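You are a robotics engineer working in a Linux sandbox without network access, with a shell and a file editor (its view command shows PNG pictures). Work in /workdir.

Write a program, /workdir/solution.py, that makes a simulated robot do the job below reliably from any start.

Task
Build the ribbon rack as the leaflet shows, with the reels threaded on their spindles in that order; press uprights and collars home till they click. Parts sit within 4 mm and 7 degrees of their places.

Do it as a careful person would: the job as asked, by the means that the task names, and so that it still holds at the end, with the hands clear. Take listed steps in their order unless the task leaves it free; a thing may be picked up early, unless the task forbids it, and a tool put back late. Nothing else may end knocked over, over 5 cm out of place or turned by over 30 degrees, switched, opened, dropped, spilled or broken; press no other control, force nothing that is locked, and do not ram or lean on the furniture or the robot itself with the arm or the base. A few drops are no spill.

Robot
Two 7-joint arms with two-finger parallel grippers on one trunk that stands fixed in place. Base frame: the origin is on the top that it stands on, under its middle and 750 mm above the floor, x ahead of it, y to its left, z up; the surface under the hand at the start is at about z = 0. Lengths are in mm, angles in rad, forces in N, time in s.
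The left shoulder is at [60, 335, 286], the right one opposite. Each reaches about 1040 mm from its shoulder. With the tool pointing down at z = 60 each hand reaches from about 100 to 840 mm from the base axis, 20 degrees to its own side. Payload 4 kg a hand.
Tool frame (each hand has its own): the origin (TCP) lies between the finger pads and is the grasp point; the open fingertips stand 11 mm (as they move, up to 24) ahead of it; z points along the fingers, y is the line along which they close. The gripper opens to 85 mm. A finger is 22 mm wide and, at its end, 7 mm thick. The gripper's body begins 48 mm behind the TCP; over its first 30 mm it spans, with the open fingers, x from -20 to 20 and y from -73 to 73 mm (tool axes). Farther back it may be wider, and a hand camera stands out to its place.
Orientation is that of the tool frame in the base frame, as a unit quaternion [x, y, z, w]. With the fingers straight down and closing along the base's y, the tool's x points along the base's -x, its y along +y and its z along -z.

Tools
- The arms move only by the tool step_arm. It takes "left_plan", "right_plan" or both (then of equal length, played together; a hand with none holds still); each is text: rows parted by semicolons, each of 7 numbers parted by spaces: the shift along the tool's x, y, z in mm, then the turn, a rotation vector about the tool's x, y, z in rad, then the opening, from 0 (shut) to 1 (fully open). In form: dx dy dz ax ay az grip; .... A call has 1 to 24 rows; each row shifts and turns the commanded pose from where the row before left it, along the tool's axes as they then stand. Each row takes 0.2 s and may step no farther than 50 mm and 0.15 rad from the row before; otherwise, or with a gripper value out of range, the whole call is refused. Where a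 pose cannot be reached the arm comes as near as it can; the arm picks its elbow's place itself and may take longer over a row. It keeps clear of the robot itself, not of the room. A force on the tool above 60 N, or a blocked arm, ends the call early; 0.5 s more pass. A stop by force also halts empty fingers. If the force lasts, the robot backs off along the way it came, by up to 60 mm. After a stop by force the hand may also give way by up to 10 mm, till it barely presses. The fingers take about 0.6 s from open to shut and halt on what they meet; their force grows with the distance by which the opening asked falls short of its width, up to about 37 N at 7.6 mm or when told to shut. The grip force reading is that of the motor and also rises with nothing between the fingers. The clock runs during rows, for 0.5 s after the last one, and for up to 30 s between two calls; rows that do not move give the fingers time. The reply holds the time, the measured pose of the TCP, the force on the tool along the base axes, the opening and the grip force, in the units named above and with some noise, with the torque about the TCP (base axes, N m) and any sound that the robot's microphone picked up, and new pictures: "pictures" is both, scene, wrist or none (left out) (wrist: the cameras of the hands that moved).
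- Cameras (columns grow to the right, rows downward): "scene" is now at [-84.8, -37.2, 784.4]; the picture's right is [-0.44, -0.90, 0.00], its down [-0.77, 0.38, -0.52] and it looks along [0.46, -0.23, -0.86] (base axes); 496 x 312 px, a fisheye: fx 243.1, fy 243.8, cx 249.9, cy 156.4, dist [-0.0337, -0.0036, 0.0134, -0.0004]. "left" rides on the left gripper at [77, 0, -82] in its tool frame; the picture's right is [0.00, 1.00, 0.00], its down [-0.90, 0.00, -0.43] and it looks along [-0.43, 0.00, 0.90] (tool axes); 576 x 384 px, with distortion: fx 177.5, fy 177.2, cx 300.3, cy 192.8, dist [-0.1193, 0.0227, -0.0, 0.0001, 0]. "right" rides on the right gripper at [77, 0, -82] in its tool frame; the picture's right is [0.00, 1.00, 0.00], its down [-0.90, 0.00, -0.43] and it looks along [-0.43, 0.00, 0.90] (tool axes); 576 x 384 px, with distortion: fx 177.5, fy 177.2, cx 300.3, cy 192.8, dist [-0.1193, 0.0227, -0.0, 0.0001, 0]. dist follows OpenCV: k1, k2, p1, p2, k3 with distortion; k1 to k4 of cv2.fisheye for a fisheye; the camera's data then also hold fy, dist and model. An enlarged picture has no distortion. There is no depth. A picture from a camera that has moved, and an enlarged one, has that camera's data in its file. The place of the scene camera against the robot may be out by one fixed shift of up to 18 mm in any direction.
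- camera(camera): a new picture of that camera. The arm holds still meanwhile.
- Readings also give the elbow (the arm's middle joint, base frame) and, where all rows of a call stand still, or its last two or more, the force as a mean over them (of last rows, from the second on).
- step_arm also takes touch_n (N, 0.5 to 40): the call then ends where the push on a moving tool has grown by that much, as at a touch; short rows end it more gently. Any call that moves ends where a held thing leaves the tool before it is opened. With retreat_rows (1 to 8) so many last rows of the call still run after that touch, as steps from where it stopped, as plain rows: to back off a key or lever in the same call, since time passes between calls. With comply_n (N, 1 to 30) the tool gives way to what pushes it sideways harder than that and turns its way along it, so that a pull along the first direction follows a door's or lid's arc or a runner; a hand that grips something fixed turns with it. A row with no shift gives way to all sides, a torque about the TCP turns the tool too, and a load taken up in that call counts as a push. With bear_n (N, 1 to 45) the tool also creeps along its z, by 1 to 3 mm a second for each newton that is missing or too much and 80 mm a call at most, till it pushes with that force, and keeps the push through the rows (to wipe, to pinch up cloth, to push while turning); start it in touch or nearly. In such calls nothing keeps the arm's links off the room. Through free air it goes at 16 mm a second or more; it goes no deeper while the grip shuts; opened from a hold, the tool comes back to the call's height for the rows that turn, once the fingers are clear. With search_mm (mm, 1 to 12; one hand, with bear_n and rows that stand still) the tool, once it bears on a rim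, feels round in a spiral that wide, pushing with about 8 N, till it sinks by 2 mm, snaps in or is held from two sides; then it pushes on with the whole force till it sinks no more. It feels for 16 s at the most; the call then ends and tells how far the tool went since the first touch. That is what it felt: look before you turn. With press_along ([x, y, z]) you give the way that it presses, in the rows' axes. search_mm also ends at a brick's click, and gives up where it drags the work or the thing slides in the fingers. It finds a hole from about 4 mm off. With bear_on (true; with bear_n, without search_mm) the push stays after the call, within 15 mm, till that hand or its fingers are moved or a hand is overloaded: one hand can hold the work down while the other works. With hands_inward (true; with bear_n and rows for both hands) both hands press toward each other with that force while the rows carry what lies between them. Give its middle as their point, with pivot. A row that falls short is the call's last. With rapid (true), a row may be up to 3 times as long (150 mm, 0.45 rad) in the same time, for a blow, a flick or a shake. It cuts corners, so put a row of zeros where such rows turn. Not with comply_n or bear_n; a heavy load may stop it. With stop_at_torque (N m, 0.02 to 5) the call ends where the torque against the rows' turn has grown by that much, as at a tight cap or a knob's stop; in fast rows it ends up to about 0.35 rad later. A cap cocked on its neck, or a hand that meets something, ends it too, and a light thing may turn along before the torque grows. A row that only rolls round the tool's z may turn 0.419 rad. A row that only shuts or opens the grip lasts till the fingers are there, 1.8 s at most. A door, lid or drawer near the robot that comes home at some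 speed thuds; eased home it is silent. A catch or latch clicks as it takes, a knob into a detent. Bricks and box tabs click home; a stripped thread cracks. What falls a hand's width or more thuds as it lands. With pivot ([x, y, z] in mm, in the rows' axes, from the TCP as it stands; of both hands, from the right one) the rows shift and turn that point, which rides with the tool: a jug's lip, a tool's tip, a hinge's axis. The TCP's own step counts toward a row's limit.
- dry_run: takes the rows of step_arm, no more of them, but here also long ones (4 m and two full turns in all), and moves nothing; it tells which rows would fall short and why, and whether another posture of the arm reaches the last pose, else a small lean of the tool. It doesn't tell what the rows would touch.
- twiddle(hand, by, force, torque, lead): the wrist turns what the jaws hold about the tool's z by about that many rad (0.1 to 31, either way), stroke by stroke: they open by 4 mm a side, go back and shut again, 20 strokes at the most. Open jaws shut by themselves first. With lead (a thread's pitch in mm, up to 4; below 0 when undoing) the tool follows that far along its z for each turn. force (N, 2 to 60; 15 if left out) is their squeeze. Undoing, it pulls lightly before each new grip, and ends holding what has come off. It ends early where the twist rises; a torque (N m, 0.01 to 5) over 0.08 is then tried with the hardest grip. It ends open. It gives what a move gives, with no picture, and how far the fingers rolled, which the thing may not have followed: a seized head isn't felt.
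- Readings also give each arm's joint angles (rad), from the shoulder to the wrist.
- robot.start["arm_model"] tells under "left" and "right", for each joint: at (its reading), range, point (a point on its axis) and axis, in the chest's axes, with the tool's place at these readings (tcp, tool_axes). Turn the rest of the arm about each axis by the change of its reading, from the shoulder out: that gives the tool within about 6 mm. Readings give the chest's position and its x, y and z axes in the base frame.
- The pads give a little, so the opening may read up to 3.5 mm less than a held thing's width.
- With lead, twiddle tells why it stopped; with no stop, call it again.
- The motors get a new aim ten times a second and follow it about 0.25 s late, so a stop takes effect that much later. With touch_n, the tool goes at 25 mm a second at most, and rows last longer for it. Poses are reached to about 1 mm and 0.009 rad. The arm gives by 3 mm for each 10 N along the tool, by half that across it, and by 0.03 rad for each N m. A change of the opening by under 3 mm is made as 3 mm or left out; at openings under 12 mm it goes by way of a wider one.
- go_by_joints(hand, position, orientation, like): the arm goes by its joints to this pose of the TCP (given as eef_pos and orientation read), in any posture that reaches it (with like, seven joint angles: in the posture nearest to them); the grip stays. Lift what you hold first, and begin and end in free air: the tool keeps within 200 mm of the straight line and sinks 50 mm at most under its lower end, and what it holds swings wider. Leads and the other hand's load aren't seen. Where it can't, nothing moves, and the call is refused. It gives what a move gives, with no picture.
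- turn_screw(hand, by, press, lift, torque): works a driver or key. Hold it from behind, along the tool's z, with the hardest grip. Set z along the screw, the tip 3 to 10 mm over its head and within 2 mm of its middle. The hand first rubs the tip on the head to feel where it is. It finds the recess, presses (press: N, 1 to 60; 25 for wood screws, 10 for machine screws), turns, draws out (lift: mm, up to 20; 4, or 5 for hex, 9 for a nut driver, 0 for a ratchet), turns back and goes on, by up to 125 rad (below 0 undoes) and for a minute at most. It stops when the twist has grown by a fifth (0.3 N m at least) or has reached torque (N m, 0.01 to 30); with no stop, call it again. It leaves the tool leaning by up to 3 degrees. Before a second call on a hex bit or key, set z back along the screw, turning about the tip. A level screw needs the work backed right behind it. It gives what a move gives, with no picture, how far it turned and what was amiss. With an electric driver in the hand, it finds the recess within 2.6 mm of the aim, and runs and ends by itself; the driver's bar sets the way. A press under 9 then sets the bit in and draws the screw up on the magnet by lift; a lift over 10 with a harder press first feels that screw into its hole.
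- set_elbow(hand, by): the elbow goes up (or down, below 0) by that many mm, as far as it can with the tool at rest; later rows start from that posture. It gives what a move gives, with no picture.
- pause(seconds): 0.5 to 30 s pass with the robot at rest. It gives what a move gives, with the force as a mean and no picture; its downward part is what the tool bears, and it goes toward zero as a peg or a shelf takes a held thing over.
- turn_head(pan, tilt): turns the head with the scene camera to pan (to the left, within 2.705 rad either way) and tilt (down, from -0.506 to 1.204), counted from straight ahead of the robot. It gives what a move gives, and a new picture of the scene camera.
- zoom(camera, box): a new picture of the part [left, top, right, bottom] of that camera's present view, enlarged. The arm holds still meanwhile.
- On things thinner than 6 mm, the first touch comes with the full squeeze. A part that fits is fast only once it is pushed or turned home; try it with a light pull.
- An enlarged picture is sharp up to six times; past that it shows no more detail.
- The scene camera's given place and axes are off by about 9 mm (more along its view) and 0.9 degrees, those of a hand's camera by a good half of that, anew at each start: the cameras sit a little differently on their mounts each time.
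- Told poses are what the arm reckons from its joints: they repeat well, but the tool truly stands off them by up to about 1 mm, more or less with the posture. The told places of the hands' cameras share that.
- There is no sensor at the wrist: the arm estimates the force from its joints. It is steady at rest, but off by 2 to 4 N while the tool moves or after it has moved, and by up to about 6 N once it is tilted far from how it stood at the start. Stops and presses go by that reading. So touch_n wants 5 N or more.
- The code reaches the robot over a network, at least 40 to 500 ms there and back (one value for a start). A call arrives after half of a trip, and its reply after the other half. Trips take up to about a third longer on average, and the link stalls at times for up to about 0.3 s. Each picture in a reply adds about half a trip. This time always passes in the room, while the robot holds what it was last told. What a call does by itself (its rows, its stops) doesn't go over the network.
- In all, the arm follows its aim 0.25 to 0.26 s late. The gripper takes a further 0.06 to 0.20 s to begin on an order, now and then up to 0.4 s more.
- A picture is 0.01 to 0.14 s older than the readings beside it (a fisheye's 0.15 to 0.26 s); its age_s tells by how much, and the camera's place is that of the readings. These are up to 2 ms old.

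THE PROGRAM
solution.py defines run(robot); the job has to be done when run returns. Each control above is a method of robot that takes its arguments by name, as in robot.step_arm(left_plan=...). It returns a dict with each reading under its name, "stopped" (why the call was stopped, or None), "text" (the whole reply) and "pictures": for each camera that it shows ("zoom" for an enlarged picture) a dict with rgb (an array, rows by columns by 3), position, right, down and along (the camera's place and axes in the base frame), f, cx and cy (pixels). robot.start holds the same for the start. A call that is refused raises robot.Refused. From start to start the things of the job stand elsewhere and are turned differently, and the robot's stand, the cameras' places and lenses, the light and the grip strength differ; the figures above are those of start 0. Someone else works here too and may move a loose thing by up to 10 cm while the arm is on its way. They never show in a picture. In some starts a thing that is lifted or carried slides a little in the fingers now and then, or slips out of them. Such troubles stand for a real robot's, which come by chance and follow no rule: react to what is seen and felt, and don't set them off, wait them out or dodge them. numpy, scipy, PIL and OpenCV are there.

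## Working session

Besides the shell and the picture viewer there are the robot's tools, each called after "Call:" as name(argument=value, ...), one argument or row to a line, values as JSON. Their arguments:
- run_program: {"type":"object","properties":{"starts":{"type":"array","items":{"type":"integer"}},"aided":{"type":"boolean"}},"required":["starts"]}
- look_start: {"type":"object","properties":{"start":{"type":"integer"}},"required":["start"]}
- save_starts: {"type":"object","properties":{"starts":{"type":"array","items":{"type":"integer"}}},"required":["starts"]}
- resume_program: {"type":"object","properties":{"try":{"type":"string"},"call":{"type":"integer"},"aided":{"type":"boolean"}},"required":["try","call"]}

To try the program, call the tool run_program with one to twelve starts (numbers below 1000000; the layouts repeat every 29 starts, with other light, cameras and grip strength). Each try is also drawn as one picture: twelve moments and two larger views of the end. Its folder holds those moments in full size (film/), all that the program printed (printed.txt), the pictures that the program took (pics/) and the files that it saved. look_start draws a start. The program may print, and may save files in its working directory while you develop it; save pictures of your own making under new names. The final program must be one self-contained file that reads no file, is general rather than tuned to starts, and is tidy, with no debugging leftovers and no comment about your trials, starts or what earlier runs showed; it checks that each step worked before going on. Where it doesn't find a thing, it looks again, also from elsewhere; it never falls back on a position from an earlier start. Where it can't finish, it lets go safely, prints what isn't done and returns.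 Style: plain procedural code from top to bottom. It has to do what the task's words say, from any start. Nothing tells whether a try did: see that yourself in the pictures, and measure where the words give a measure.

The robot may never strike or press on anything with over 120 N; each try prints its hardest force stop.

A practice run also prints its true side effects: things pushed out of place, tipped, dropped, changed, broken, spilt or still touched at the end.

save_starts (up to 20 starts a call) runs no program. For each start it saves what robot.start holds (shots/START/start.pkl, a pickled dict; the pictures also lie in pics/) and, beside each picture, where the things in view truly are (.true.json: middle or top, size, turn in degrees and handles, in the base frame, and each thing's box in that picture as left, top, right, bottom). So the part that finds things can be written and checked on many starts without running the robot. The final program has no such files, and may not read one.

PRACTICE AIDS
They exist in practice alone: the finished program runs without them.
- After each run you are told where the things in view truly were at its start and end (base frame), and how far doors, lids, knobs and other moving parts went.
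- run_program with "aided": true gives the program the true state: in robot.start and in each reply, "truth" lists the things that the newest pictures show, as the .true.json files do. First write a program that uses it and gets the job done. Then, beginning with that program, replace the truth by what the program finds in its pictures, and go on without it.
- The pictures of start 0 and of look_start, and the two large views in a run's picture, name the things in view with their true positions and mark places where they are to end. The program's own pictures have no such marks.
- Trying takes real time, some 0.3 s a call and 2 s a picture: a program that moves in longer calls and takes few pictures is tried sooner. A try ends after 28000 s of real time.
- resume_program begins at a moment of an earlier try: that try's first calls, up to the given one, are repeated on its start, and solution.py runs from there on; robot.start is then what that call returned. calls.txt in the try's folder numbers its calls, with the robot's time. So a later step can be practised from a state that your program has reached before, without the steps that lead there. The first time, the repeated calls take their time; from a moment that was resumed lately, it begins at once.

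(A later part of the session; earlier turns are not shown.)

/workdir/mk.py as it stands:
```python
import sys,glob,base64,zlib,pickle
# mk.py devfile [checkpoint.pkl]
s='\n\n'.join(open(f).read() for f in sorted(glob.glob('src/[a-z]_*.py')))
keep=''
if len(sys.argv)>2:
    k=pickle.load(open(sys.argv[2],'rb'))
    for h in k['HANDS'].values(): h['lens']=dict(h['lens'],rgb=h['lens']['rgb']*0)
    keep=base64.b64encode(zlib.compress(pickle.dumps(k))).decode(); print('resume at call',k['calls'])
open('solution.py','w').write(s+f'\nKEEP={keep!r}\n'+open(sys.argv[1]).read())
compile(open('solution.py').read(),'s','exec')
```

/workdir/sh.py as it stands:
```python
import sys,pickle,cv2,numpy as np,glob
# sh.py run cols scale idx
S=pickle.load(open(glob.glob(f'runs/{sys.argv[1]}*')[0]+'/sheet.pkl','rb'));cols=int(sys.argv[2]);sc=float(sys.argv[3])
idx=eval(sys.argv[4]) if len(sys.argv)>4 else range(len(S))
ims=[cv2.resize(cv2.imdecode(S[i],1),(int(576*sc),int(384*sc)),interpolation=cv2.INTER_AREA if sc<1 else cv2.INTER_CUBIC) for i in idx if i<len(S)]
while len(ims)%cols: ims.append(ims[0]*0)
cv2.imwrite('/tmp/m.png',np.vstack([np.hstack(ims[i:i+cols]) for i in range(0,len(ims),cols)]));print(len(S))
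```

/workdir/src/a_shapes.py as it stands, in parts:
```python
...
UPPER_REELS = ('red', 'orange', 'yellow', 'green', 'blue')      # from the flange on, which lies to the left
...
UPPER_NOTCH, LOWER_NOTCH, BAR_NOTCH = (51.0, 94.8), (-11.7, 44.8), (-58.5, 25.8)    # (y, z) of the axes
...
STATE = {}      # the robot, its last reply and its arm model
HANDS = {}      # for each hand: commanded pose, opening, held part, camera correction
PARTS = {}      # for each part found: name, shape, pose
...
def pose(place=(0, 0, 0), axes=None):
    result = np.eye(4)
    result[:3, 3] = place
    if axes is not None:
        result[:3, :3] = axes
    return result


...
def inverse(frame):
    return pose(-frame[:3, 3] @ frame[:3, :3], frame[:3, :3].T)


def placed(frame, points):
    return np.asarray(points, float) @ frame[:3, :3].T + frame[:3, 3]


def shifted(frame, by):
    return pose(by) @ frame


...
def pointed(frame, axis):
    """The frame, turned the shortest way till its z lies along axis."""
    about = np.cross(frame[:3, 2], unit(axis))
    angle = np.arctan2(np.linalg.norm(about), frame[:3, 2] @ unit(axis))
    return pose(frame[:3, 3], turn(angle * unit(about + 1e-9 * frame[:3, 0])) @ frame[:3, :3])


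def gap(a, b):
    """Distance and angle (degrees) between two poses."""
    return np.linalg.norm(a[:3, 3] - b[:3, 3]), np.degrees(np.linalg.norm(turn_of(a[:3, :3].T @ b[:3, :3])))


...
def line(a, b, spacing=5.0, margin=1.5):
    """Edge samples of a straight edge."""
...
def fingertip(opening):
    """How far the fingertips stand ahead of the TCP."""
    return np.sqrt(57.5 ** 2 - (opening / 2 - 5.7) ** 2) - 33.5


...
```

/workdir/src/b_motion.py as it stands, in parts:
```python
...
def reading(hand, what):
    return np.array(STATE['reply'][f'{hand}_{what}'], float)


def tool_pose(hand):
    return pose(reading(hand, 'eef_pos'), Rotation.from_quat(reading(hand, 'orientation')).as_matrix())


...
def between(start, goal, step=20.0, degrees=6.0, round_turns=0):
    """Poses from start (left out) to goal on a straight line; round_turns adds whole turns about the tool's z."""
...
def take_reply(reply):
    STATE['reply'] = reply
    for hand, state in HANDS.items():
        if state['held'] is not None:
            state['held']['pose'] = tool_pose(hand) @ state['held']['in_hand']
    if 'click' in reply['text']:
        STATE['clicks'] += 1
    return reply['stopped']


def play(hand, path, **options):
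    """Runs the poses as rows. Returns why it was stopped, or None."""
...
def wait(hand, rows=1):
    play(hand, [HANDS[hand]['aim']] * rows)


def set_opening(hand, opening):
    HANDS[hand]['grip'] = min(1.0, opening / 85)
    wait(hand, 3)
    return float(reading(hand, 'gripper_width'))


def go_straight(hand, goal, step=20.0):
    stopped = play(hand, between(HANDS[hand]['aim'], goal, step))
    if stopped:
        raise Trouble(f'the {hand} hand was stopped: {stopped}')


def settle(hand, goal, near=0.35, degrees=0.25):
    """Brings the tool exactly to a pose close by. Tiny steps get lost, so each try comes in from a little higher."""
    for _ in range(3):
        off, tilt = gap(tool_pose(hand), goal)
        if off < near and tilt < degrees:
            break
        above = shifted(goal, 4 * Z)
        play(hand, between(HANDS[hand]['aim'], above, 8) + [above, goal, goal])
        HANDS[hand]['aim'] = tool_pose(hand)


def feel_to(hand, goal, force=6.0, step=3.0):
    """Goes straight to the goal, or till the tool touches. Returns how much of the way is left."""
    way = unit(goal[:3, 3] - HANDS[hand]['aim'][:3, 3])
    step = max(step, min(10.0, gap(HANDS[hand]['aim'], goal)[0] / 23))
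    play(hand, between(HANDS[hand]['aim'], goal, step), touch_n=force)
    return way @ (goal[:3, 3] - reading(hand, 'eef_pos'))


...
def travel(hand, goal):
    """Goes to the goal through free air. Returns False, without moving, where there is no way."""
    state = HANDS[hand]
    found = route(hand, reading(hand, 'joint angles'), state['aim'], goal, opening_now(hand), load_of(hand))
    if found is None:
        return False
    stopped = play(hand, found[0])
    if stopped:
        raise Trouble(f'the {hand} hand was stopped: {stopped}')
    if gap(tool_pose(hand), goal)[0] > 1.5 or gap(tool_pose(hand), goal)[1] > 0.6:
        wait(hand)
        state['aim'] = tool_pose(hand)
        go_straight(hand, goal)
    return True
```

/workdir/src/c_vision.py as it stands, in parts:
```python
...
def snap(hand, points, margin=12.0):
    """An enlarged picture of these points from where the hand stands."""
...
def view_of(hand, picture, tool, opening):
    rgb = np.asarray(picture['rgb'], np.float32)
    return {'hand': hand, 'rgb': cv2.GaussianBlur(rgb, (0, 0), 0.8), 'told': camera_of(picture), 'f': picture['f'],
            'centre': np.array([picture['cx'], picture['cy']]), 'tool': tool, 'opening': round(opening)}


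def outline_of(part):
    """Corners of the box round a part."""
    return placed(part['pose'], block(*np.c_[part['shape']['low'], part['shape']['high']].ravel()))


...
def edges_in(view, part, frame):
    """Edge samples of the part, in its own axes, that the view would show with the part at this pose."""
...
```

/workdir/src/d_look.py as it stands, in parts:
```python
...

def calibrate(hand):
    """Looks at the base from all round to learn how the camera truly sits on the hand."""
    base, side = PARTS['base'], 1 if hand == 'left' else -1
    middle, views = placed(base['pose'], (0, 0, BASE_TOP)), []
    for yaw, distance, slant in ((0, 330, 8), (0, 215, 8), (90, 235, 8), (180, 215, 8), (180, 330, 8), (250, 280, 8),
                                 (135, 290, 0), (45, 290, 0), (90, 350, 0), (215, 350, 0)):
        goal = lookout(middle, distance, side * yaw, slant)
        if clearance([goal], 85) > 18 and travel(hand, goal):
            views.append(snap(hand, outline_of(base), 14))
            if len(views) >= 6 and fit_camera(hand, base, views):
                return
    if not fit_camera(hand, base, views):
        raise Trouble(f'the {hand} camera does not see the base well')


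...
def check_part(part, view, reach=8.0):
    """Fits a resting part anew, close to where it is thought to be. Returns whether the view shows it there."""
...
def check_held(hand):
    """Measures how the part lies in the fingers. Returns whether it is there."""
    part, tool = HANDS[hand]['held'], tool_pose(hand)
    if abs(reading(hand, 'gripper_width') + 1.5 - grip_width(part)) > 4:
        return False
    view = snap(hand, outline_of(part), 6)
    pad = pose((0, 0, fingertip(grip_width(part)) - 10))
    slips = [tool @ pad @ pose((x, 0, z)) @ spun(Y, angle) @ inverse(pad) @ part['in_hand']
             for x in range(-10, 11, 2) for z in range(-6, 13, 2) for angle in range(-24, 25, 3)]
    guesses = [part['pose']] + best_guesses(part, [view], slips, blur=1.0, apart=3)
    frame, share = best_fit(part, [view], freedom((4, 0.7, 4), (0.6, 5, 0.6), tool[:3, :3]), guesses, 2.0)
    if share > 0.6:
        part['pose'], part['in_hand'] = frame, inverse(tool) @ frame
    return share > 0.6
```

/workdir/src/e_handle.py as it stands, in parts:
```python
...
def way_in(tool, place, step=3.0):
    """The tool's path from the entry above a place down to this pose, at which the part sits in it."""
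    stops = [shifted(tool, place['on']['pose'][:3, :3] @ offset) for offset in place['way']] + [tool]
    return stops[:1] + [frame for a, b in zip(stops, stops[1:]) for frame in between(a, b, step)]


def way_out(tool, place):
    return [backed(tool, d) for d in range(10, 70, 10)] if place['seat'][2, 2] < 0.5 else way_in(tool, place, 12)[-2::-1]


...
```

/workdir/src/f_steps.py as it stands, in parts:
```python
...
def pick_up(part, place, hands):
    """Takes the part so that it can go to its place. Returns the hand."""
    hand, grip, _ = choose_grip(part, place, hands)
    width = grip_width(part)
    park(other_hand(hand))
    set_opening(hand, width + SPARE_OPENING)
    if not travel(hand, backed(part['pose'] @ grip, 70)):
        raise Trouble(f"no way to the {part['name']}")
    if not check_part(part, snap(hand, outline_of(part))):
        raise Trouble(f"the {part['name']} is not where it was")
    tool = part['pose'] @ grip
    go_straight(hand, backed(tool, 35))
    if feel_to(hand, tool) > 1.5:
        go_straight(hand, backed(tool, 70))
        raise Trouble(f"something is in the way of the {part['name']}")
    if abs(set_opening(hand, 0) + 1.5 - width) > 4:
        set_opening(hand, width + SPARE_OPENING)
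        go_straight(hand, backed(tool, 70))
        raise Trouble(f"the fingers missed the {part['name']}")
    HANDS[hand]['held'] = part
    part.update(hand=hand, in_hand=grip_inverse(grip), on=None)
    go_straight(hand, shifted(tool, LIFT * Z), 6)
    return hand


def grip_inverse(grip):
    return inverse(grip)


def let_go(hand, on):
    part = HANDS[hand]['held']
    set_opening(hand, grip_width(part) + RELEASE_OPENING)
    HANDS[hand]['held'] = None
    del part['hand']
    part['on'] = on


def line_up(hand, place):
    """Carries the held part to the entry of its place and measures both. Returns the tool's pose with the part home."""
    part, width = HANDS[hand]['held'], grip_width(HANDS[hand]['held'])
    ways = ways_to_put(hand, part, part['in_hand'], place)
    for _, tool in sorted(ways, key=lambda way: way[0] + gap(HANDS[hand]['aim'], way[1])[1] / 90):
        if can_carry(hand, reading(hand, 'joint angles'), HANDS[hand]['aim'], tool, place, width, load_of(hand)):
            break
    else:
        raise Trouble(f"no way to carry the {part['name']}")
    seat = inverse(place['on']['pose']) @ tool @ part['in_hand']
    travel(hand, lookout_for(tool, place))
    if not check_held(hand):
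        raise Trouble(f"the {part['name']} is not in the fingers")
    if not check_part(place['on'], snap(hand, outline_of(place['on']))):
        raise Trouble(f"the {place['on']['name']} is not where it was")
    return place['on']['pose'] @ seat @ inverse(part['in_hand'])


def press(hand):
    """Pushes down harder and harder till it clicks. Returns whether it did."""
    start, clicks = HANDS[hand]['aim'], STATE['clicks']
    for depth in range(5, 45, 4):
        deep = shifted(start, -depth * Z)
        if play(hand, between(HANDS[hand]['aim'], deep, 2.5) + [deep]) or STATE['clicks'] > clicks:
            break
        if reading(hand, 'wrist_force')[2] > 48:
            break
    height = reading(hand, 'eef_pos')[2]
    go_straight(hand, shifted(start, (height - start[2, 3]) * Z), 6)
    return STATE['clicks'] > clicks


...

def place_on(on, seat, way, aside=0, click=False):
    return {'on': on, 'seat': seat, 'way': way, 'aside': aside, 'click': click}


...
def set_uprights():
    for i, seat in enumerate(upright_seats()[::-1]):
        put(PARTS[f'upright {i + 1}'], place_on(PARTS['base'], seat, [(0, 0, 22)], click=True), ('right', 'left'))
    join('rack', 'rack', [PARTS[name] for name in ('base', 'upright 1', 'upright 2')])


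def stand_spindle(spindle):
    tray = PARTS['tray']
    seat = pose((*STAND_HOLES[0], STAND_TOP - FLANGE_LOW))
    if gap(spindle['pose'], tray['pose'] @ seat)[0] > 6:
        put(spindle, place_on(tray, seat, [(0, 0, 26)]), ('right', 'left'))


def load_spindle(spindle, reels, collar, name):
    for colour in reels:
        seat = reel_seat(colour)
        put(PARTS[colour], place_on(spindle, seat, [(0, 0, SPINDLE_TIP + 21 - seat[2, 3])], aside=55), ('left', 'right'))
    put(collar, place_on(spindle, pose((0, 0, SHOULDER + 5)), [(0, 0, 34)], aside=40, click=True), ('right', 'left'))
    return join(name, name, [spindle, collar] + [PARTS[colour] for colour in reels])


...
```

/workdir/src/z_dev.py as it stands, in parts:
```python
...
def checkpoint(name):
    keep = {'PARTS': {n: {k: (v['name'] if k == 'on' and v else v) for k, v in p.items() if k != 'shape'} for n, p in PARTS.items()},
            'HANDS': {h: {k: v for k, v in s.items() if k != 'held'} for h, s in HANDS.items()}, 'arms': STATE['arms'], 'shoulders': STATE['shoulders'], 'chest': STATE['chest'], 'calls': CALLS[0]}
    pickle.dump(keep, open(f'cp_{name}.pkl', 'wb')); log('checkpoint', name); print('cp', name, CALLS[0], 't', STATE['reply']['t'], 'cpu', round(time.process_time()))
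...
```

Call:
run_program(
  starts=[0],
)

```text
start 0: the program ran to its end; ended at 175 s after 93 calls; force stops 0; side effects: none; picture: runs/011_start0/film.png
truly, at the start (base frame, mm): ribbon rack base middle [455.0, -42.0, 12.0], turned 103.0 degrees; reel spindle middle [561.0, -292.0, 19.0], turned 32.0 degrees; narrow ribbon reel middle [454.0, 210.0, 18.0], turned 90.0 degrees; narrow ribbon reel middle [626.0, 296.0, 18.0], turned 90.0 degrees; narrow ribbon reel middle [540.0, 124.0, 18.0], turned 90.0 degrees; narrow ribbon reel middle [454.0, 296.0, 18.0], turned 90.0 degrees; narrow ribbon reel middle [658.0, 217.0, 18.0], turned 83.0 degrees; reel spindle middle [480.0, -215.0, 84.0], turned 90.0 degrees; wide ribbon reel middle [422.0, 124.0, 21.0], turned 167.0 degrees; wide ribbon reel middle [540.0, 296.0, 21.0], turned 90.0 degrees; wide ribbon reel middle [664.0, 16.0, 13.0], turned 145.0 degrees; wide ribbon reel middle [540.0, 210.0, 21.0], turned 90.0 degrees; guide bar middle [650.0, -310.0, 24.0], turned 90.0 degrees; rack upright middle [483.0, -405.0, 69.0], turned 90.0 degrees; rack upright middle [483.0, -345.0, 69.0], turned 90.0 degrees; spindle collar middle [608.0, -401.0, 13.0], turned -90.0 degrees
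truly, at the end (base frame, mm): ribbon rack base middle [452.0, -44.0, 12.0], turned 103.0 degrees; reel spindle middle [553.0, -297.0, 19.0], turned 31.0 degrees; narrow ribbon reel middle [454.0, 210.0, 18.0], turned 90.0 degrees; narrow ribbon reel middle [626.0, 296.0, 18.0], turned 90.0 degrees; narrow ribbon reel middle [540.0, 124.0, 18.0], turned 90.0 degrees; narrow ribbon reel middle [454.0, 296.0, 18.0], turned 90.0 degrees; narrow ribbon reel middle [658.0, 217.0, 18.0], turned 83.0 degrees; reel spindle middle [480.0, -215.0, 84.0], turned 90.0 degrees; wide ribbon reel middle [422.0, 124.0, 21.0], turned 167.0 degrees; wide ribbon reel middle [540.0, 296.0, 21.0], turned 90.0 degrees; wide ribbon reel middle [664.0, 16.0, 13.0], turned 145.0 degrees; wide ribbon reel middle [540.0, 210.0, 21.0], turned 90.0 degrees; guide bar middle [650.0, -310.0, 24.0], turned 90.0 degrees; rack upright middle [464.0, -109.0, 73.0], turned 103.0 degrees; rack upright middle [437.0, 20.0, 72.0], turned 103.0 degrees; spindle collar middle [608.0, -401.0, 13.0], turned -90.0 degrees
left [-3.5 -1.3  1.8] [2.5 4.7 1.6]
right [-3.3 -2.8  6.2] [-3.9 -3.9 -1.7]
cp cal 32 t 66.6 cpu 5
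upright 1 left 2.123984885302761
click False -21.176015114697236
upright 2 left 11.703811237358806
click False -13.696188762641185
cp up 93 t 175.0 cpu 7
```

```bash
cd /workdir && cut -c1-250 runs/011_start0/log.txt | sed -n '14,200p'
```

```text
[14 t26.4] fit 5 c14 base 1.00 d[ 1.1 -1.3  2.1] r[-0.2  0.9 -0.7] at [456.1 -43.3   2.1]
  15 step_arm left 16r  t32.6 p[441.9, 231.2, 284.9] e[0.9 0.4 0.7] F[1.8, 0.1, -1.4] w85.3 q[ 0.5  0.2  0.3  1.7 -0.1  1.2  0. ] 
  16 step_arm left 15r  t36.4 p[442.1, 520.9, 345.7] e[2.1 0.9 0.7] F[1.4, -0.8, -0.3] w85.3 q[-0.2  0.3  0.4  1.4 -0.1  1.5  2.1] 
  17 step_arm left 1r  t37.4 p[442.0, 520.5, 345.9] e[2.  0.5 0.9] F[1.2, -0.8, 0.0] w85.3 q[-0.2  0.3  0.4  1.4 -0.1  1.5  2.1] 
  18 step_arm left 1r  t38.4 p[440.6, 519.4, 345.4] e[ 0.6 -0.6  0.4] F[1.6, 0.1, -0.6] w85.3 q[-0.2  0.3  0.4  1.4 -0.1  1.5  2.1] 
  19 go_by_joints left 1r {'position': [440.0, 520.0, 345.0], 'orientation': [-0.7071067811865475, 0.7071067811865475, 4.3297802811774664e-17, 4.3297802811774664e-17], 'like': [-1.15, 0.5, -0.85, 1.4, 0.38, 1.48, 1.75]} t42.6 p[440.0, 520.1, 345.1] e
  20 step_arm right 13r  t46.0 p[463.6, -271.0, 305.4] e[-0.2  0.3  0. ] F[1.0, -1.9, 0.7] w85.3 q[-0.6  0.4 -1.1  1.5  0.4  1.4  1.8] 
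  21 step_arm right 12r  t49.3 p[485.8, -41.5, 269.6] e[0.  0.3 0.8] F[-0.2, -1.4, 0.7] w85.3 q[ 0.1  0.8 -1.1  1.3  0.7  1.5  2.1] 
  23 step_arm right 6r  t51.7 p[501.4, -41.1, 155.4] e[-0.4  0.7  0.5] F[-0.9, -0.5, 1.3] w85.3 q[ 0.1  0.9 -1.   1.4  0.8  1.3  2. ] 
  25 step_arm right 16r  t56.1 p[454.9, -85.9, 175.4] e[0.2 0.2 0.7] F[-1.2, -1.5, -0.6] w85.3 q[ 0.1  0.6 -0.7  1.6  0.4  1.1  0.6] 
  27 step_arm right 16r  t60.6 p[407.8, -42.4, 155.8] e[ 0.2 -0.6  0.9] F[-0.5, -1.4, 0.8] w85.3 q[ 0.5  0.5 -0.3  1.7  0.2  0.9 -0.8] 
  29 step_arm right 6r  t63.0 p[423.9, -42.2, 269.8] e[ 0.3 -0.4  1. ] F[0.5, -1.9, 0.6] w85.3 q[ 0.5  0.4 -0.3  1.5  0.1  1.3 -0.8] 
  31 step_arm right 12r  t66.6 p[442.0, -6.0, 220.5] e[0.3 0.  1.2] F[-0.5, -1.5, 0.5] w85.3 q[ 0.7  0.5 -0.   1.4  0.   1.2 -1.9] 
[32 t66.6] fit 6 c32 base 1.00 d[-1.3  3.8  7.1] r[ 0.4 -0.1  0.1] at [453.5 -37.9   7.1]
[32 t66.6] fit 7 c32 base 1.00 d[-0.7  3.5  6.8] r[0.2 0.1 0.1] at [454.1 -38.3   6.8]
[32 t66.6] fit 8 c32 base 1.00 d[4.6 0.1 6.9] r[0.4 0.  0.2] at [459.3 -41.6   6.9]
[32 t66.6] fit 9 c32 base 1.00 d[ 1.4 -5.4  6.8] r[-0.6 -0.4  0.2] at [456.1 -47.1   6.8]
[32 t66.6] fit 10 c32 base 0.99 d[ 1.8 -5.8  6. ] r[-0.6  0.1  0.1] at [456.6 -47.5   6. ]
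[32 t66.6] fit 11 c32 base 0.99 d[-3.5 -4.   6.4] r[-0.7 -0.4 -0. ] at [451.2 -45.8   6.4]
[32 t66.6] checkpoint cal
  33 step_arm right 3r  t71.5 p[442.0, -6.1, 220.9] e[ 0.3 -0.1  1.6] F[-0.4, -1.6, 0.6] w24.4 q[ 0.7  0.5 -0.   1.4  0.   1.2 -1.9] 
  34 step_arm right 21r  t76.5 p[466.8, -345.2, 157.8] e[ 1.8 -0.2  0.8] F[0.0, -3.1, 0.5] w24.4 q[-0.2  0.4 -0.2  1.9  0.1  0.9 -0. ] 
  35 step_arm right 1r  t77.5 p[466.9, -345.3, 158.2] e[ 1.9 -0.3  1.2] F[-0.1, -3.2, 0.4] w24.4 q[-0.2  0.4 -0.2  1.9  0.1  0.9 -0. ] 
  36 step_arm right 1r  t78.5 p[465.0, -345.2, 157.2] e[ 0.  -0.2  0.2] F[0.6, -0.7, 1.4] w24.4 q[-0.2  0.4 -0.2  1.9  0.1  0.9 -0. ] 
[37 t78.5] fit 12 c37 upright 1 0.97 d[0.1 0.5 0.6] r[ 0.9  0.2 -0.4] at [ 483.1 -344.5   21.6]
  38 step_arm right 2r  t80.2 p[464.6, -346.3, 122.7] e[-0.8 -0.4  0.1] F[0.1, -1.6, 0.6] w24.4 q[-0.2  0.5 -0.1  1.9  0.1  0.8 -0. ] 
  39 step_arm right 12r {'touch_n': 6.0} t83.4 p[464.5, -345.4, 87.7] e[-0.8 -0.1  0.1] F[-1.2, -0.4, 0.8] w24.4 q[-0.1  0.5 -0.1  1.9  0.1  0.7 -0. ] 
  40 step_arm right 3r  t84.9 p[464.6, -345.4, 87.9] e[-0.7 -0.1  0.3] F[-1.0, -0.7, 0.9] w12.0 q[-0.1  0.5 -0.1  1.9  0.1  0.7 -0.1] 
  41 step_arm right 6r  t86.9 p[465.1, -344.9, 118.3] e[-0.2  0.4  0.7] F[-0.5, -0.4, -0.1] w12.0 q[-0.2  0.5 -0.1  1.9  0.1  0.8 -0. ] 
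  42 step_arm right 18r  t91.4 p[443.6, -153.8, 267.2] e[ 0.5  0.5 -0.4] F[0.7, -1.7, -0.8] w12.0 q[ 0.2  0.3 -0.3  1.6  0.1  1.2 -0.4] 
  43 step_arm right 17r  t95.6 p[423.0, 17.8, 112.0] e[-0.2  0.2 -0. ] F[-0.3, -1.8, -0.8] w12.0 q[ 0.6  0.7 -0.3  1.6  0.2  0.9 -0.7] 
[44 t95.6] fit 13 c44 upright 1 0.84 d[ 1.4  0.4 -4.3] r[ 0.2  0.2 -0.1] at [441.7  22.3  41.6]
[45 t95.6] fit 14 c45 base 0.99 d[ 0.4 -0.1 -0.2] r[ 0. -0.  0.] at [455.4 -42.9  -0.2]
  46 step_arm right 1r  t97.6 p[421.7, 17.0, 115.9] e[-0.1 -0.1 -0.2] F[1.0, -2.1, -1.0] w12.0 q[ 0.6  0.7 -0.3  1.6  0.2  0.9 -0.7] 
  47 step_arm right 4r  t99.2 p[421.9, 17.2, 115.5] e[ 0.1  0.1 -0.6] F[-1.1, -1.5, -0.4] w12.0 q[ 0.6  0.7 -0.3  1.6  0.2  0.9 -0.7] 
  48 step_arm right 4r  t100.8 p[421.8, 16.8, 116.3] e[-0.  -0.3  0.2] F[-0.4, -2.7, -1.1] w12.0 q[ 0.6  0.7 -0.3  1.6  0.3  0.9 -0.8] 
  49 step_arm right 4r  t102.4 p[421.4, 17.2, 115.6] e[-0.4  0.1 -0.5] F[0.1, -1.8, -0.9] w12.0 q[ 0.6  0.7 -0.3  1.6  0.3  0.9 -0.8] 
  50 step_arm right 8r {'touch_n': 6} t105.0 p[422.2, 17.7, 96.2] e[0.4 0.6 2.1] F[-1.2, -1.6, 1.9] w12.0 q[ 0.6  0.7 -0.3  1.6  0.3  0.9 -0.8] stopped in row 8 (right hand): the force on the tool changed by as much as was asked; the commanded pose n
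  51 step_arm right 4r  t106.6 p[422.0, 18.0, 95.9] e[0.2 0.9 4.7] F[-3.4, -3.6, 10.9] w12.0 q[ 0.6  0.7 -0.3  1.6  0.3  0.9 -0.8] 
  52 step_arm right 3r  t108.0 p[422.5, 17.9, 95.2] e[0.7 0.8 8. ] F[-3.1, -3.5, 16.7] w12.0 q[ 0.6  0.7 -0.3  1.6  0.3  0.9 -0.8] heard: snap
  53 step_arm right 3r  t109.3 p[422.5, 17.9, 95.2] e[ 0.7  0.8 12. ] F[-4.9, -5.5, 24.1] w12.0 q[ 0.6  0.7 -0.3  1.6  0.3  0.9 -0.8] 
  54 step_arm right 3r  t110.7 p[422.4, 17.9, 94.9] e[ 0.6  0.8 15.7] F[-6.6, -7.6, 30.8] w12.0 q[ 0.6  0.7 -0.3  1.6  0.3  0.9 -0.8] 
  55 step_arm right 3r  t112.1 p[423.2, 18.3, 91.4] e[ 1.4  1.2 16.2] F[-5.8, -6.4, 32.2] w12.0 q[ 0.6  0.7 -0.3  1.6  0.3  0.8 -0.8] 
  56 step_arm right 3r  t113.5 p[424.0, 18.3, 87.5] e[ 2.2  1.2 16.3] F[-4.2, -6.0, 30.4] w12.0 q[ 0.6  0.7 -0.3  1.6  0.3  0.8 -0.8] 
  57 step_arm right 3r  t114.9 p[424.6, 18.4, 84.2] e[ 2.8  1.3 17. ] F[-3.4, -5.8, 30.4] w12.0 q[ 0.6  0.7 -0.3  1.6  0.3  0.8 -0.8] 
  58 step_arm right 3r  t116.2 p[425.2, 18.6, 80.4] e[ 3.4  1.5 17.2] F[-4.3, -7.0, 30.5] w12.0 q[ 0.6  0.7 -0.3  1.6  0.3  0.8 -0.8] 
  59 step_arm right 3r  t117.6 p[425.5, 18.9, 76.8] e[ 3.7  1.8 17.6] F[-3.3, -5.2, 31.2] w12.0 q[ 0.6  0.7 -0.3  1.6  0.3  0.8 -0.8] 
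  60 step_arm right 3r  t119.0 p[426.2, 18.7, 72.9] e[ 4.4  1.6 17.7] F[-3.4, -5.1, 31.1] w12.0 q[ 0.6  0.7 -0.3  1.6  0.3  0.8 -0.8] 
  61 step_arm right 3r  t120.4 p[423.8, 17.6, 72.9] e[2.  0.5 0. ] F[2.2, -0.3, 0.7] w12.0 q[ 0.6  0.7 -0.3  1.6  0.3  0.8 -0.8] 
  62 step_arm right 3r  t122.2 p[422.1, 17.1, 73.0] e[ 0.3 -0.   0.1] F[-0.9, -2.1, 1.3] w17.2 q[ 0.6  0.7 -0.3  1.6  0.3  0.8 -0.8] 
  63 step_arm right 2r  t123.3 p[422.4, 17.4, 95.1] e[0.6 0.3 0.2] F[-0.2, -2.2, -0.8] w17.2 q[ 0.6  0.7 -0.3  1.6  0.3  0.9 -0.8] 
  64 step_arm right 3r  t125.0 p[422.3, 17.2, 94.9] e[0.5 0.1 0. ] F[-0.1, -2.2, -0.7] w23.9 q[ 0.6  0.7 -0.3  1.6  0.3  0.9 -0.8] 
  65 step_arm right 13r  t128.4 p[440.2, -155.8, 157.8] e[ 0.7 -0.2  0.8] F[0.2, -1.2, 0.5] w23.9 q[ 0.2  0.5 -0.3  1.8  0.2  0.9 -0.5] 
  66 step_arm right 13r  t131.8 p[465.8, -404.7, 157.4] e[0.8 0.3 0.4] F[-0.2, -1.0, 1.0] w23.9 q[-0.4  0.4 -0.2  1.8  0.1  0.9  0.1] 
[67 t131.8] fit 15 c67 upright 2 0.95 d[0.1 0.3 0.4] r[ 0.7  0.5 -0.3] at [ 483.1 -404.7   21.4]
  68 step_arm right 2r  t133.5 p[466.7, -405.8, 122.7] e[ 0.8 -0.   0.1] F[-0.1, -1.2, 0.9] w23.9 q[-0.4  0.5 -0.2  1.9  0.1  0.8  0.1] 
  69 step_arm right 12r {'touch_n': 6.0} t136.7 p[466.8, -404.9, 87.4] e[ 1.2  0.5 -0.2] F[-0.4, -0.1, 0.2] w23.9 q[-0.3  0.6 -0.2  1.9  0.2  0.7  0. ] 
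  70 step_arm right 3r  t138.2 p[466.8, -404.8, 87.9] e[1.2 0.6 0.3] F[-0.1, -0.6, 0.4] w12.0 q[-0.3  0.6 -0.2  1.9  0.2  0.7  0. ] 
  71 step_arm right 6r  t140.2 p[466.9, -404.7, 118.3] e[1.3 0.7 0.7] F[-0.3, -0.9, -1.2] w12.0 q[-0.4  0.5 -0.2  1.9  0.1  0.8  0.1] 
  72 step_arm right 16r  t144.3 p[459.4, -248.1, 268.2] e[1.  0.3 0.6] F[0.2, -1.9, -0.5] w12.0 q[-0.1  0.3 -0.4  1.6  0.1  1.2 -0.2] 
  73 step_arm right 15r  t148.1 p[452.7, -110.9, 111.9] e[0.6 0.2 0.2] F[0.1, -1.6, 0.8] w12.0 q[ 0.2  0.6 -0.4  1.8  0.3  0.8 -0.5] 
[74 t148.1] fit 16 c74 upright 2 0.84 d[-0.9 -0.3  1.4] r[ 0.2  0.5 -0.3] at [ 469.2 -107.    47.3]
[75 t148.1] fit 17 c75 base 0.97 d[-2.7 -0.9 -0.3] r[-0.   0.   0.7] at [452.7 -43.7  -0.5]
  76 step_arm right 1r  t150.1 p[451.5, -111.3, 110.2] e[1.  0.3 0.3] F[0.0, -0.7, 0.1] w12.0 q[ 0.3  0.6 -0.4  1.8  0.3  0.8 -0.6] 
  77 step_arm right 4r  t151.7 p[451.5, -111.5, 110.0] e[1.  0.1 0.1] F[-1.1, -1.2, 0.5] w12.0 q[ 0.3  0.6 -0.4  1.8  0.3  0.8 -0.6] 
  78 step_arm right 4r  t153.3 p[449.9, -110.9, 110.0] e[-0.6  0.7  0.1] F[0.8, -3.3, -0.5] w12.0 q[ 0.3  0.6 -0.4  1.8  0.3  0.8 -0.6] 
  79 step_arm right 4r  t154.9 p[450.7, -112.1, 110.0] e[ 0.2 -0.5  0.1] F[0.0, -1.5, 0.7] w12.0 q[ 0.2  0.6 -0.4  1.8  0.3  0.8 -0.5] 
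  80 step_arm right 8r {'touch_n': 6} t156.9 p[450.0, -111.7, 99.6] e[-0.5 -0.1 11.7] F[-0.8, -1.6, -0.1] w12.0 q[ 0.3  0.6 -0.4  1.8  0.3  0.8 -0.6] stopped in row 6 (right hand): the force on the tool changed by as much as was asked; the commanded 
  81 step_arm right 4r  t158.5 p[450.0, -111.7, 99.8] e[-0.6  0.1  5.2] F[-6.5, -3.1, 10.3] w12.0 q[ 0.3  0.6 -0.4  1.8  0.3  0.8 -0.6] 
  82 step_arm right 3r  t159.8 p[447.8, -112.0, 95.9] e[-2.8 -0.2  5.3] F[-10.1, -4.0, 12.9] w12.0 q[ 0.3  0.6 -0.4  1.8  0.3  0.8 -0.6] 
  83 step_arm right 3r  t161.2 p[447.7, -112.0, 95.4] e[-2.9 -0.2  8.8] F[-11.6, -4.9, 20.5] w12.0 q[ 0.3  0.6 -0.4  1.8  0.3  0.8 -0.6] 
  84 step_arm right 3r  t162.6 p[447.8, -111.9, 95.6] e[-2.8 -0.1 13. ] F[-13.4, -6.4, 28.6] w12.0 q[ 0.3  0.6 -0.4  1.8  0.3  0.8 -0.6] 
  85 step_arm right 3r  t164.0 p[449.2, -111.6, 91.8] e[-1.4  0.2 13.2] F[-12.1, -4.9, 28.7] w12.0 q[ 0.3  0.6 -0.4  1.8  0.3  0.8 -0.6] 
  86 step_arm right 3r  t165.3 p[450.5, -111.4, 88.7] e[-0.1  0.4 14.1] F[-10.5, -6.3, 30.2] w12.0 q[ 0.3  0.6 -0.4  1.8  0.3  0.7 -0.6] 
  87 step_arm right 3r  t166.7 p[450.9, -111.6, 86.4] e[ 0.3  0.2 15.8] F[-9.5, -6.9, 32.1] w12.0 q[ 0.3  0.6 -0.3  1.8  0.3  0.7 -0.6] 
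  88 step_arm right 3r  t168.1 p[451.8, -111.0, 81.6] e[ 1.2  0.8 15. ] F[-7.2, -5.2, 29.1] w12.0 q[ 0.3  0.6 -0.3  1.8  0.3  0.7 -0.6] 
  89 step_arm right 3r  t169.5 p[453.1, -110.9, 75.0] e[ 2.5  0.9 12.4] F[-4.7, -3.6, 24.5] w12.0 q[ 0.3  0.7 -0.3  1.8  0.3  0.7 -0.6] 
  90 step_arm right 3r  t170.9 p[453.1, -110.9, 74.6] e[ 2.5  0.9 16. ] F[-7.5, -4.3, 32.6] w12.0 q[ 0.3  0.7 -0.3  1.8  0.3  0.7 -0.6] 
  91 step_arm right 3r  t172.2 p[451.8, -111.2, 74.2] e[ 1.2  0.6 -0.4] F[2.3, -0.9, -0.5] w12.0 q[ 0.3  0.7 -0.3  1.8  0.3  0.7 -0.6] 
  92 step_arm right 3r  t173.8 p[451.3, -111.4, 74.5] e[ 0.7  0.4 -0.1] F[0.4, -0.8, 0.4] w17.2 q[ 0.3  0.7 -0.3  1.8  0.3  0.7 -0.6] 
  93 step_arm right 2r  t175.0 p[451.1, -112.3, 97.4] e[ 0.5 -0.4  0.8] F[-0.3, -1.0, 0.3] w17.2 q[ 0.3  0.6 -0.4  1.8  0.3  0.8 -0.6] 
[93 t175.0] checkpoint up
```

```bash
cd /workdir && python3 sh.py 011 3 1 "range(12,18)"
```

```text
18
```

View /tmp/m.png

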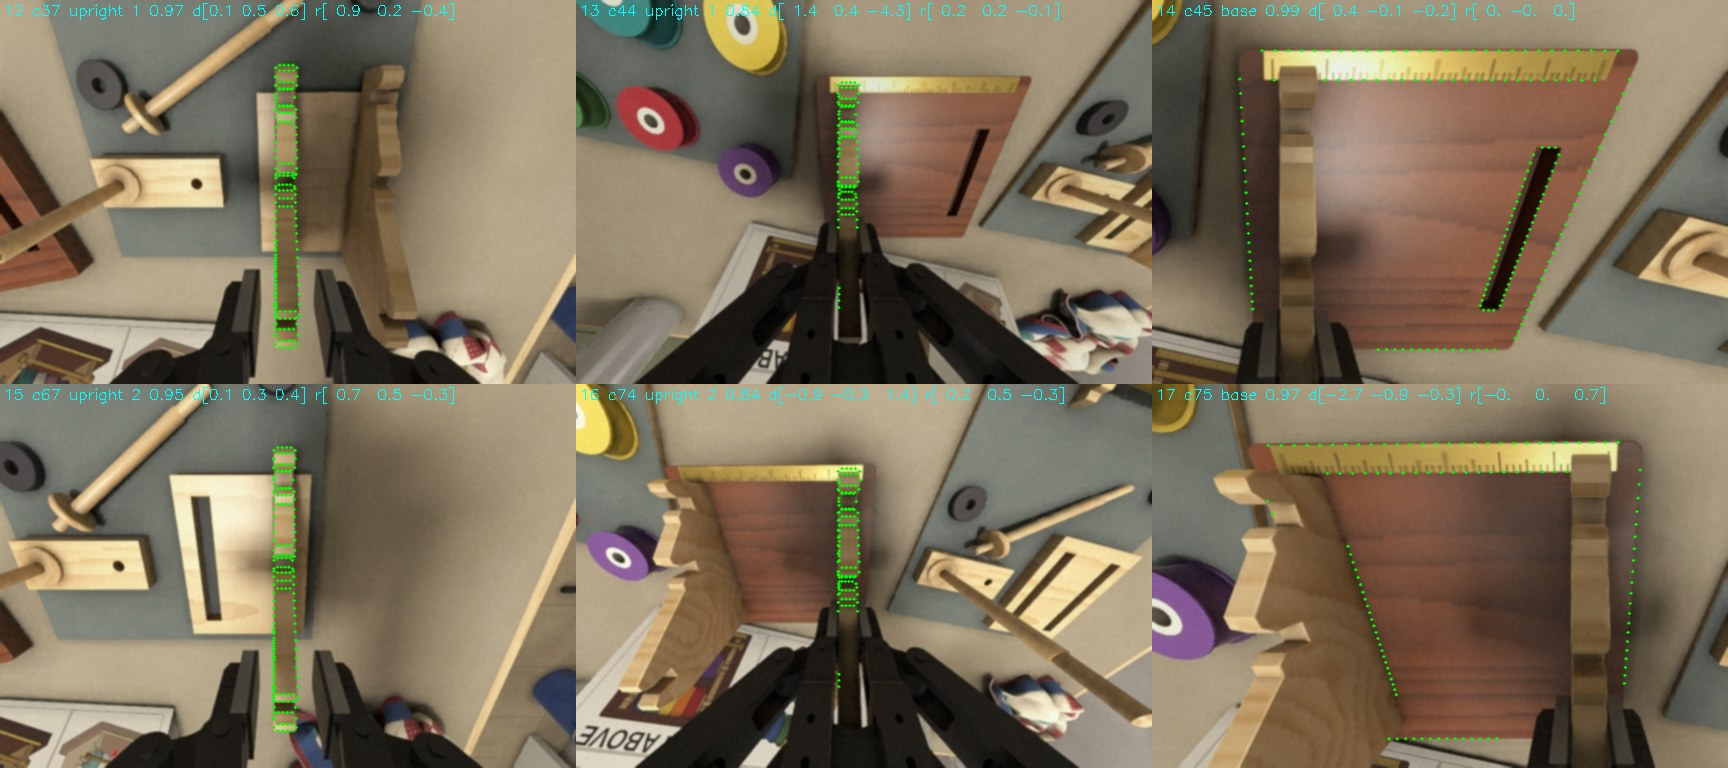

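```bash
cd /workdir && python3 - <<'E'
s=open('src/b_motion.py').read()
s=s.replace("if 'click' in reply['text']:","if any(line.startswith('heard') and ('snap' in line or 'click' in line) for line in reply['text'].splitlines()):")
i=s.index('def settle'); j=s.index('def feel_to')
s=s[:i]+'''def go_exactly(hand, goal):
    """Goes straight to the goal, and makes up for what the arm falls short by."""
    go_straight(hand, goal)
    if gap(tool_pose(hand), goal)[0] > 0.7:
        HANDS[hand]['aim'] = tool_pose(hand)
        go_straight(hand, goal)


'''+s[j:]
s=s.replace('''    if gap(tool_pose(hand), goal)[0] > 1.5 or gap(tool_pose(hand), goal)[1] > 0.6:
        wait(hand)
        state['aim'] = tool_pose(hand)
        go_straight(hand, goal)
''','''    if gap(tool_pose(hand), goal)[0] > 1.2 or gap(tool_pose(hand), goal)[1] > 0.5:
        state['aim'] = tool_pose(hand)
        go_straight(hand, goal)
''')
open('src/b_motion.py','w').write(s)

s=open('src/d_look.py').read()
s=s.replace('''def calibrate(''','''def snap_part(hand, part, margin=14.0):
    """An enlarged picture of as much of the part as the hand's camera can see from where it stands."""
    state = HANDS[hand]
    wide = dict(view_of(hand, state['lens'], tool_pose(hand), reading(hand, 'gripper_width')), told=tool_pose(hand) @ state['mount'])
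    edges = edges_in(wide, part, part['pose'])
    return snap(hand, placed(part['pose'], edges[:, :3]) if len(edges) > 20 else outline_of(part), margin)


def calibrate(''')
s=s.replace("view = snap(hand, outline_of(part), 6)","view = snap_part(hand, part, 10)")
open('src/d_look.py','w').write(s)
s=open('src/c_vision.py').read()
s=s.replace("'opening': round(opening)}","'opening': round(float(opening))}")
open('src/c_vision.py','w').write(s)

s=open('src/f_steps.py').read()
s=s.replace("snap(hand, outline_of(part))","snap_part(hand, part)").replace("snap(hand, outline_of(place['on']))","snap_part(hand, place['on'])")
s=s.replace("grip_inverse(grip), on","inverse(tool_pose(hand)) @ part['pose'], on").replace('''def grip_inverse(grip):
    return inverse(grip)


''','')
i=s.index('def press'); j=s.index('def place_on')
s=s[:i]+'''def feel_for_hole(hand):
    """The held part bears on a rim: lets the tool feel round till it sinks."""
    state = HANDS[hand]
    play(hand, [state['aim']] * 3, bear_n=9, search_mm=4, press_along=(-state['aim'][2, :3]).tolist())
    state['aim'] = shifted(tool_pose(hand), -max(0, reading(hand, 'wrist_force')[2]) / 2 * Z)


def press(hand, most):
    """Pushes down harder and harder, till it clicks or up to this force."""
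    start, clicks = tool_pose(hand), STATE['clicks']
    aim = HANDS[hand]['aim']
    for _ in range(12):
        aim = shifted(aim, -np.clip((most + 2 - reading(hand, 'wrist_force')[2]) / 2, 1, 4) * Z)
        if play(hand, between(HANDS[hand]['aim'], aim, 2.5) + [aim]) or STATE['clicks'] > clicks:
            break
        if reading(hand, 'wrist_force')[2] > most or reading(hand, 'eef_pos')[2] < start[2, 3] - 8:
            break
    go_straight(hand, shifted(aim, (reading(hand, 'eef_pos')[2] - aim[2, 3]) * Z), 6)


def lower_into(hand, tool, place):
    """Lowers the held part into its place. Returns how far the tool is still above where it should end."""
    path = way_in(tool, place)
    go_exactly(hand, path[0])
    play(hand, path[1:], touch_n=6)
    if reading(hand, 'eef_pos')[2] - tool[2, 3] > 6:
        feel_for_hole(hand)
        short = HANDS[hand]['aim'][2, 3] - tool[2, 3]
        if short > 1:
            feel_to(hand, shifted(HANDS[hand]['aim'], -short * Z))
    return reading(hand, 'eef_pos')[2] - tool[2, 3]


def press_from_above(hand, part):
    """Presses a part home with the fingertips on top of it."""
    if part['kind'] == 'upright':
        opening, spot = 0, pose((0, LOWER_NOTCH[0] - 1, 58))
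    else:
        opening, spot = 12, pose((0, 0, 5))
    tool = pointed(pose(placed(part['pose'] @ spot, (0, 0, fingertip(opening))), HANDS[hand]['aim'][:3, :3]), -Z)
    go_straight(hand, shifted(HANDS[hand]['aim'], 30 * Z))
    set_opening(hand, opening)
    travel(hand, shifted(tool, 25 * Z))
    if feel_to(hand, shifted(tool, -3 * Z)) < 10:
        press(hand, 50)
    go_straight(hand, shifted(tool, 30 * Z))


def put(part, place, hands):
    hand = pick_up(part, place, hands)
    tool = line_up(hand, place)
    clicks = STATE['clicks']
    left = lower_into(hand, OFFSET(tool), place)
    if place['click'] and left < 6 and STATE['clicks'] == clicks:
        press(hand, 22)
    print(part['name'], 'left', round(left, 1), 'clicks', STATE['clicks'] - clicks)
    let_go(hand, place['on'])
    part['pose'] = place['on']['pose'] @ place['seat']
    play(hand, way_out(HANDS[hand]['aim'], place))
    if place['click'] and STATE['clicks'] == clicks:
        press_from_above(hand, part)
        print('clicks', STATE['clicks'] - clicks)


'''+s[j:]
open('src/f_steps.py','w').write(s)
E
cat > dev.py <<'E'
OFF=[(0,1.7,0),(1.7,0,0)]
def OFFSET(tool): return shifted(tool,OFF.pop(0)) if OFF else tool
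def dev():
    set_uprights()
    checkpoint('up')
    check_part(PARTS['spindle 1'],None) if 0 else None
    PARTS['spindle 1']['pose']=shifted(PARTS['spindle 1']['pose'],(-8,-5,0))
    stand_spindle(PARTS['spindle 1'])
    checkpoint('stand')
    load_spindle(PARTS['spindle 1'],UPPER_REELS,PARTS['collar 1'],'upper roll')
    checkpoint('load')
E
python3 mk.py dev.py runs/011_start0/cp_cal.pkl
```

```text
resume at call 32
```

Call:
resume_program(
  try="011_start0",
  call=32,
)

```text
start 0: the program ran to its end; ended at 158 s after 47 calls; force stops 0; side effects: none; picture: runs/012_start0/film.png
truly, at the start (base frame, mm): ribbon rack base middle [455.0, -42.0, 12.0], turned 103.0 degrees; reel spindle middle [561.0, -292.0, 19.0], turned 32.0 degrees; narrow ribbon reel middle [454.0, 210.0, 18.0], turned 90.0 degrees; narrow ribbon reel middle [626.0, 296.0, 18.0], turned 90.0 degrees; narrow ribbon reel middle [540.0, 124.0, 18.0], turned 90.0 degrees; narrow ribbon reel middle [454.0, 296.0, 18.0], turned 90.0 degrees; narrow ribbon reel middle [658.0, 217.0, 18.0], turned 83.0 degrees; reel spindle middle [480.0, -215.0, 84.0], turned 90.0 degrees; wide ribbon reel middle [422.0, 124.0, 21.0], turned 167.0 degrees; wide ribbon reel middle [540.0, 296.0, 21.0], turned 90.0 degrees; wide ribbon reel middle [664.0, 16.0, 13.0], turned 145.0 degrees; wide ribbon reel middle [540.0, 210.0, 21.0], turned 90.0 degrees; guide bar middle [650.0, -310.0, 24.0], turned 90.0 degrees; rack upright middle [483.0, -405.0, 69.0], turned 90.0 degrees; rack upright middle [483.0, -345.0, 69.0], turned 90.0 degrees; spindle collar middle [608.0, -401.0, 13.0], turned -90.0 degrees
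truly, at the end (base frame, mm): ribbon rack base middle [455.0, -42.0, 12.0], turned 103.0 degrees; reel spindle middle [554.0, -297.0, 19.0], turned 31.0 degrees; narrow ribbon reel middle [454.0, 210.0, 18.0], turned 90.0 degrees; narrow ribbon reel middle [626.0, 296.0, 18.0], turned 90.0 degrees; narrow ribbon reel middle [540.0, 124.0, 18.0], turned 90.0 degrees; narrow ribbon reel middle [454.0, 296.0, 18.0], turned 90.0 degrees; narrow ribbon reel middle [658.0, 217.0, 18.0], turned 83.0 degrees; reel spindle middle [480.0, -215.0, 84.0], turned 90.0 degrees; wide ribbon reel middle [422.0, 124.0, 21.0], turned 167.0 degrees; wide ribbon reel middle [540.0, 296.0, 21.0], turned 90.0 degrees; wide ribbon reel middle [664.0, 16.0, 13.0], turned 145.0 degrees; wide ribbon reel middle [540.0, 210.0, 21.0], turned 90.0 degrees; guide bar middle [650.0, -310.0, 24.0], turned 90.0 degrees; rack upright middle [469.0, -107.0, 79.0], turned 102.0 degrees; rack upright middle [440.0, 22.0, 72.0], turned 103.0 degrees; spindle collar middle [608.0, -401.0, 13.0], turned -90.0 degrees
upright 1 left 2.4 clicks 1
upright 2 left 6.2 clicks 0
clicks 0
cp up 79 t 157.4 cpu 3
Traceback (most recent call last):
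  File "solution.py", line 1142, in run
    dev()
    ~~~^^
  File "solution.py", line 1157, in dev
    stand_spindle(PARTS['spindle 1'])
    ~~~~~~~~~~~~~^^^^^^^^^^^^^^^^^^^^
  File "solution.py", line 1074, in stand_spindle
    put(spindle, place_on(tray, seat, [(0, 0, 26)]), ('right', 'left'))
    ~~~^^^^^^^^^^^^^^^^^^^^^^^^^^^^^^^^^^^^^^^^^^^^^^^^^^^^^^^^^^^^^^^^
  File "solution.py", line 1036, in put
    hand = pick_up(part, place, hands)
  File "solution.py", line 938, in pick_up
    hand, grip, _ = choose_grip(part, place, hands)
                    ~~~~~~~~~~~^^^^^^^^^^^^^^^^^^^^
  File "solution.py", line 914, in choose_grip
    raise Trouble(f"no way to get the {part['name']} to its place")
<run_path>.Trouble: no way to get the spindle 1 to its place

  78 step_arm right 10r {'touch_n': 6.0} t156.5 p[482.1, -104.2, 115.5] e[ 0.7  0.1 13.2] F[-1.3, 0.3, 1.4] w0.0 q[ 0.3  0.6 -0.3  1.7  0.3  0.9 -0.5] stopped in row 8 (right hand): the force on the tool changed by as much as was asked; the commanded pose now lies on the row's line, as far along as the tool got
  79 step_arm right 1r  t157.4 p[481.8, -104.1, 135.9] e[0.4 0.2 0.6] F[-1.3, -1.5, 0.7] w0.0 q[ 0.3  0.6 -0.4  1.6  0.2  0.9 -0.5] 
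[79 t157.4] checkpoint up
```

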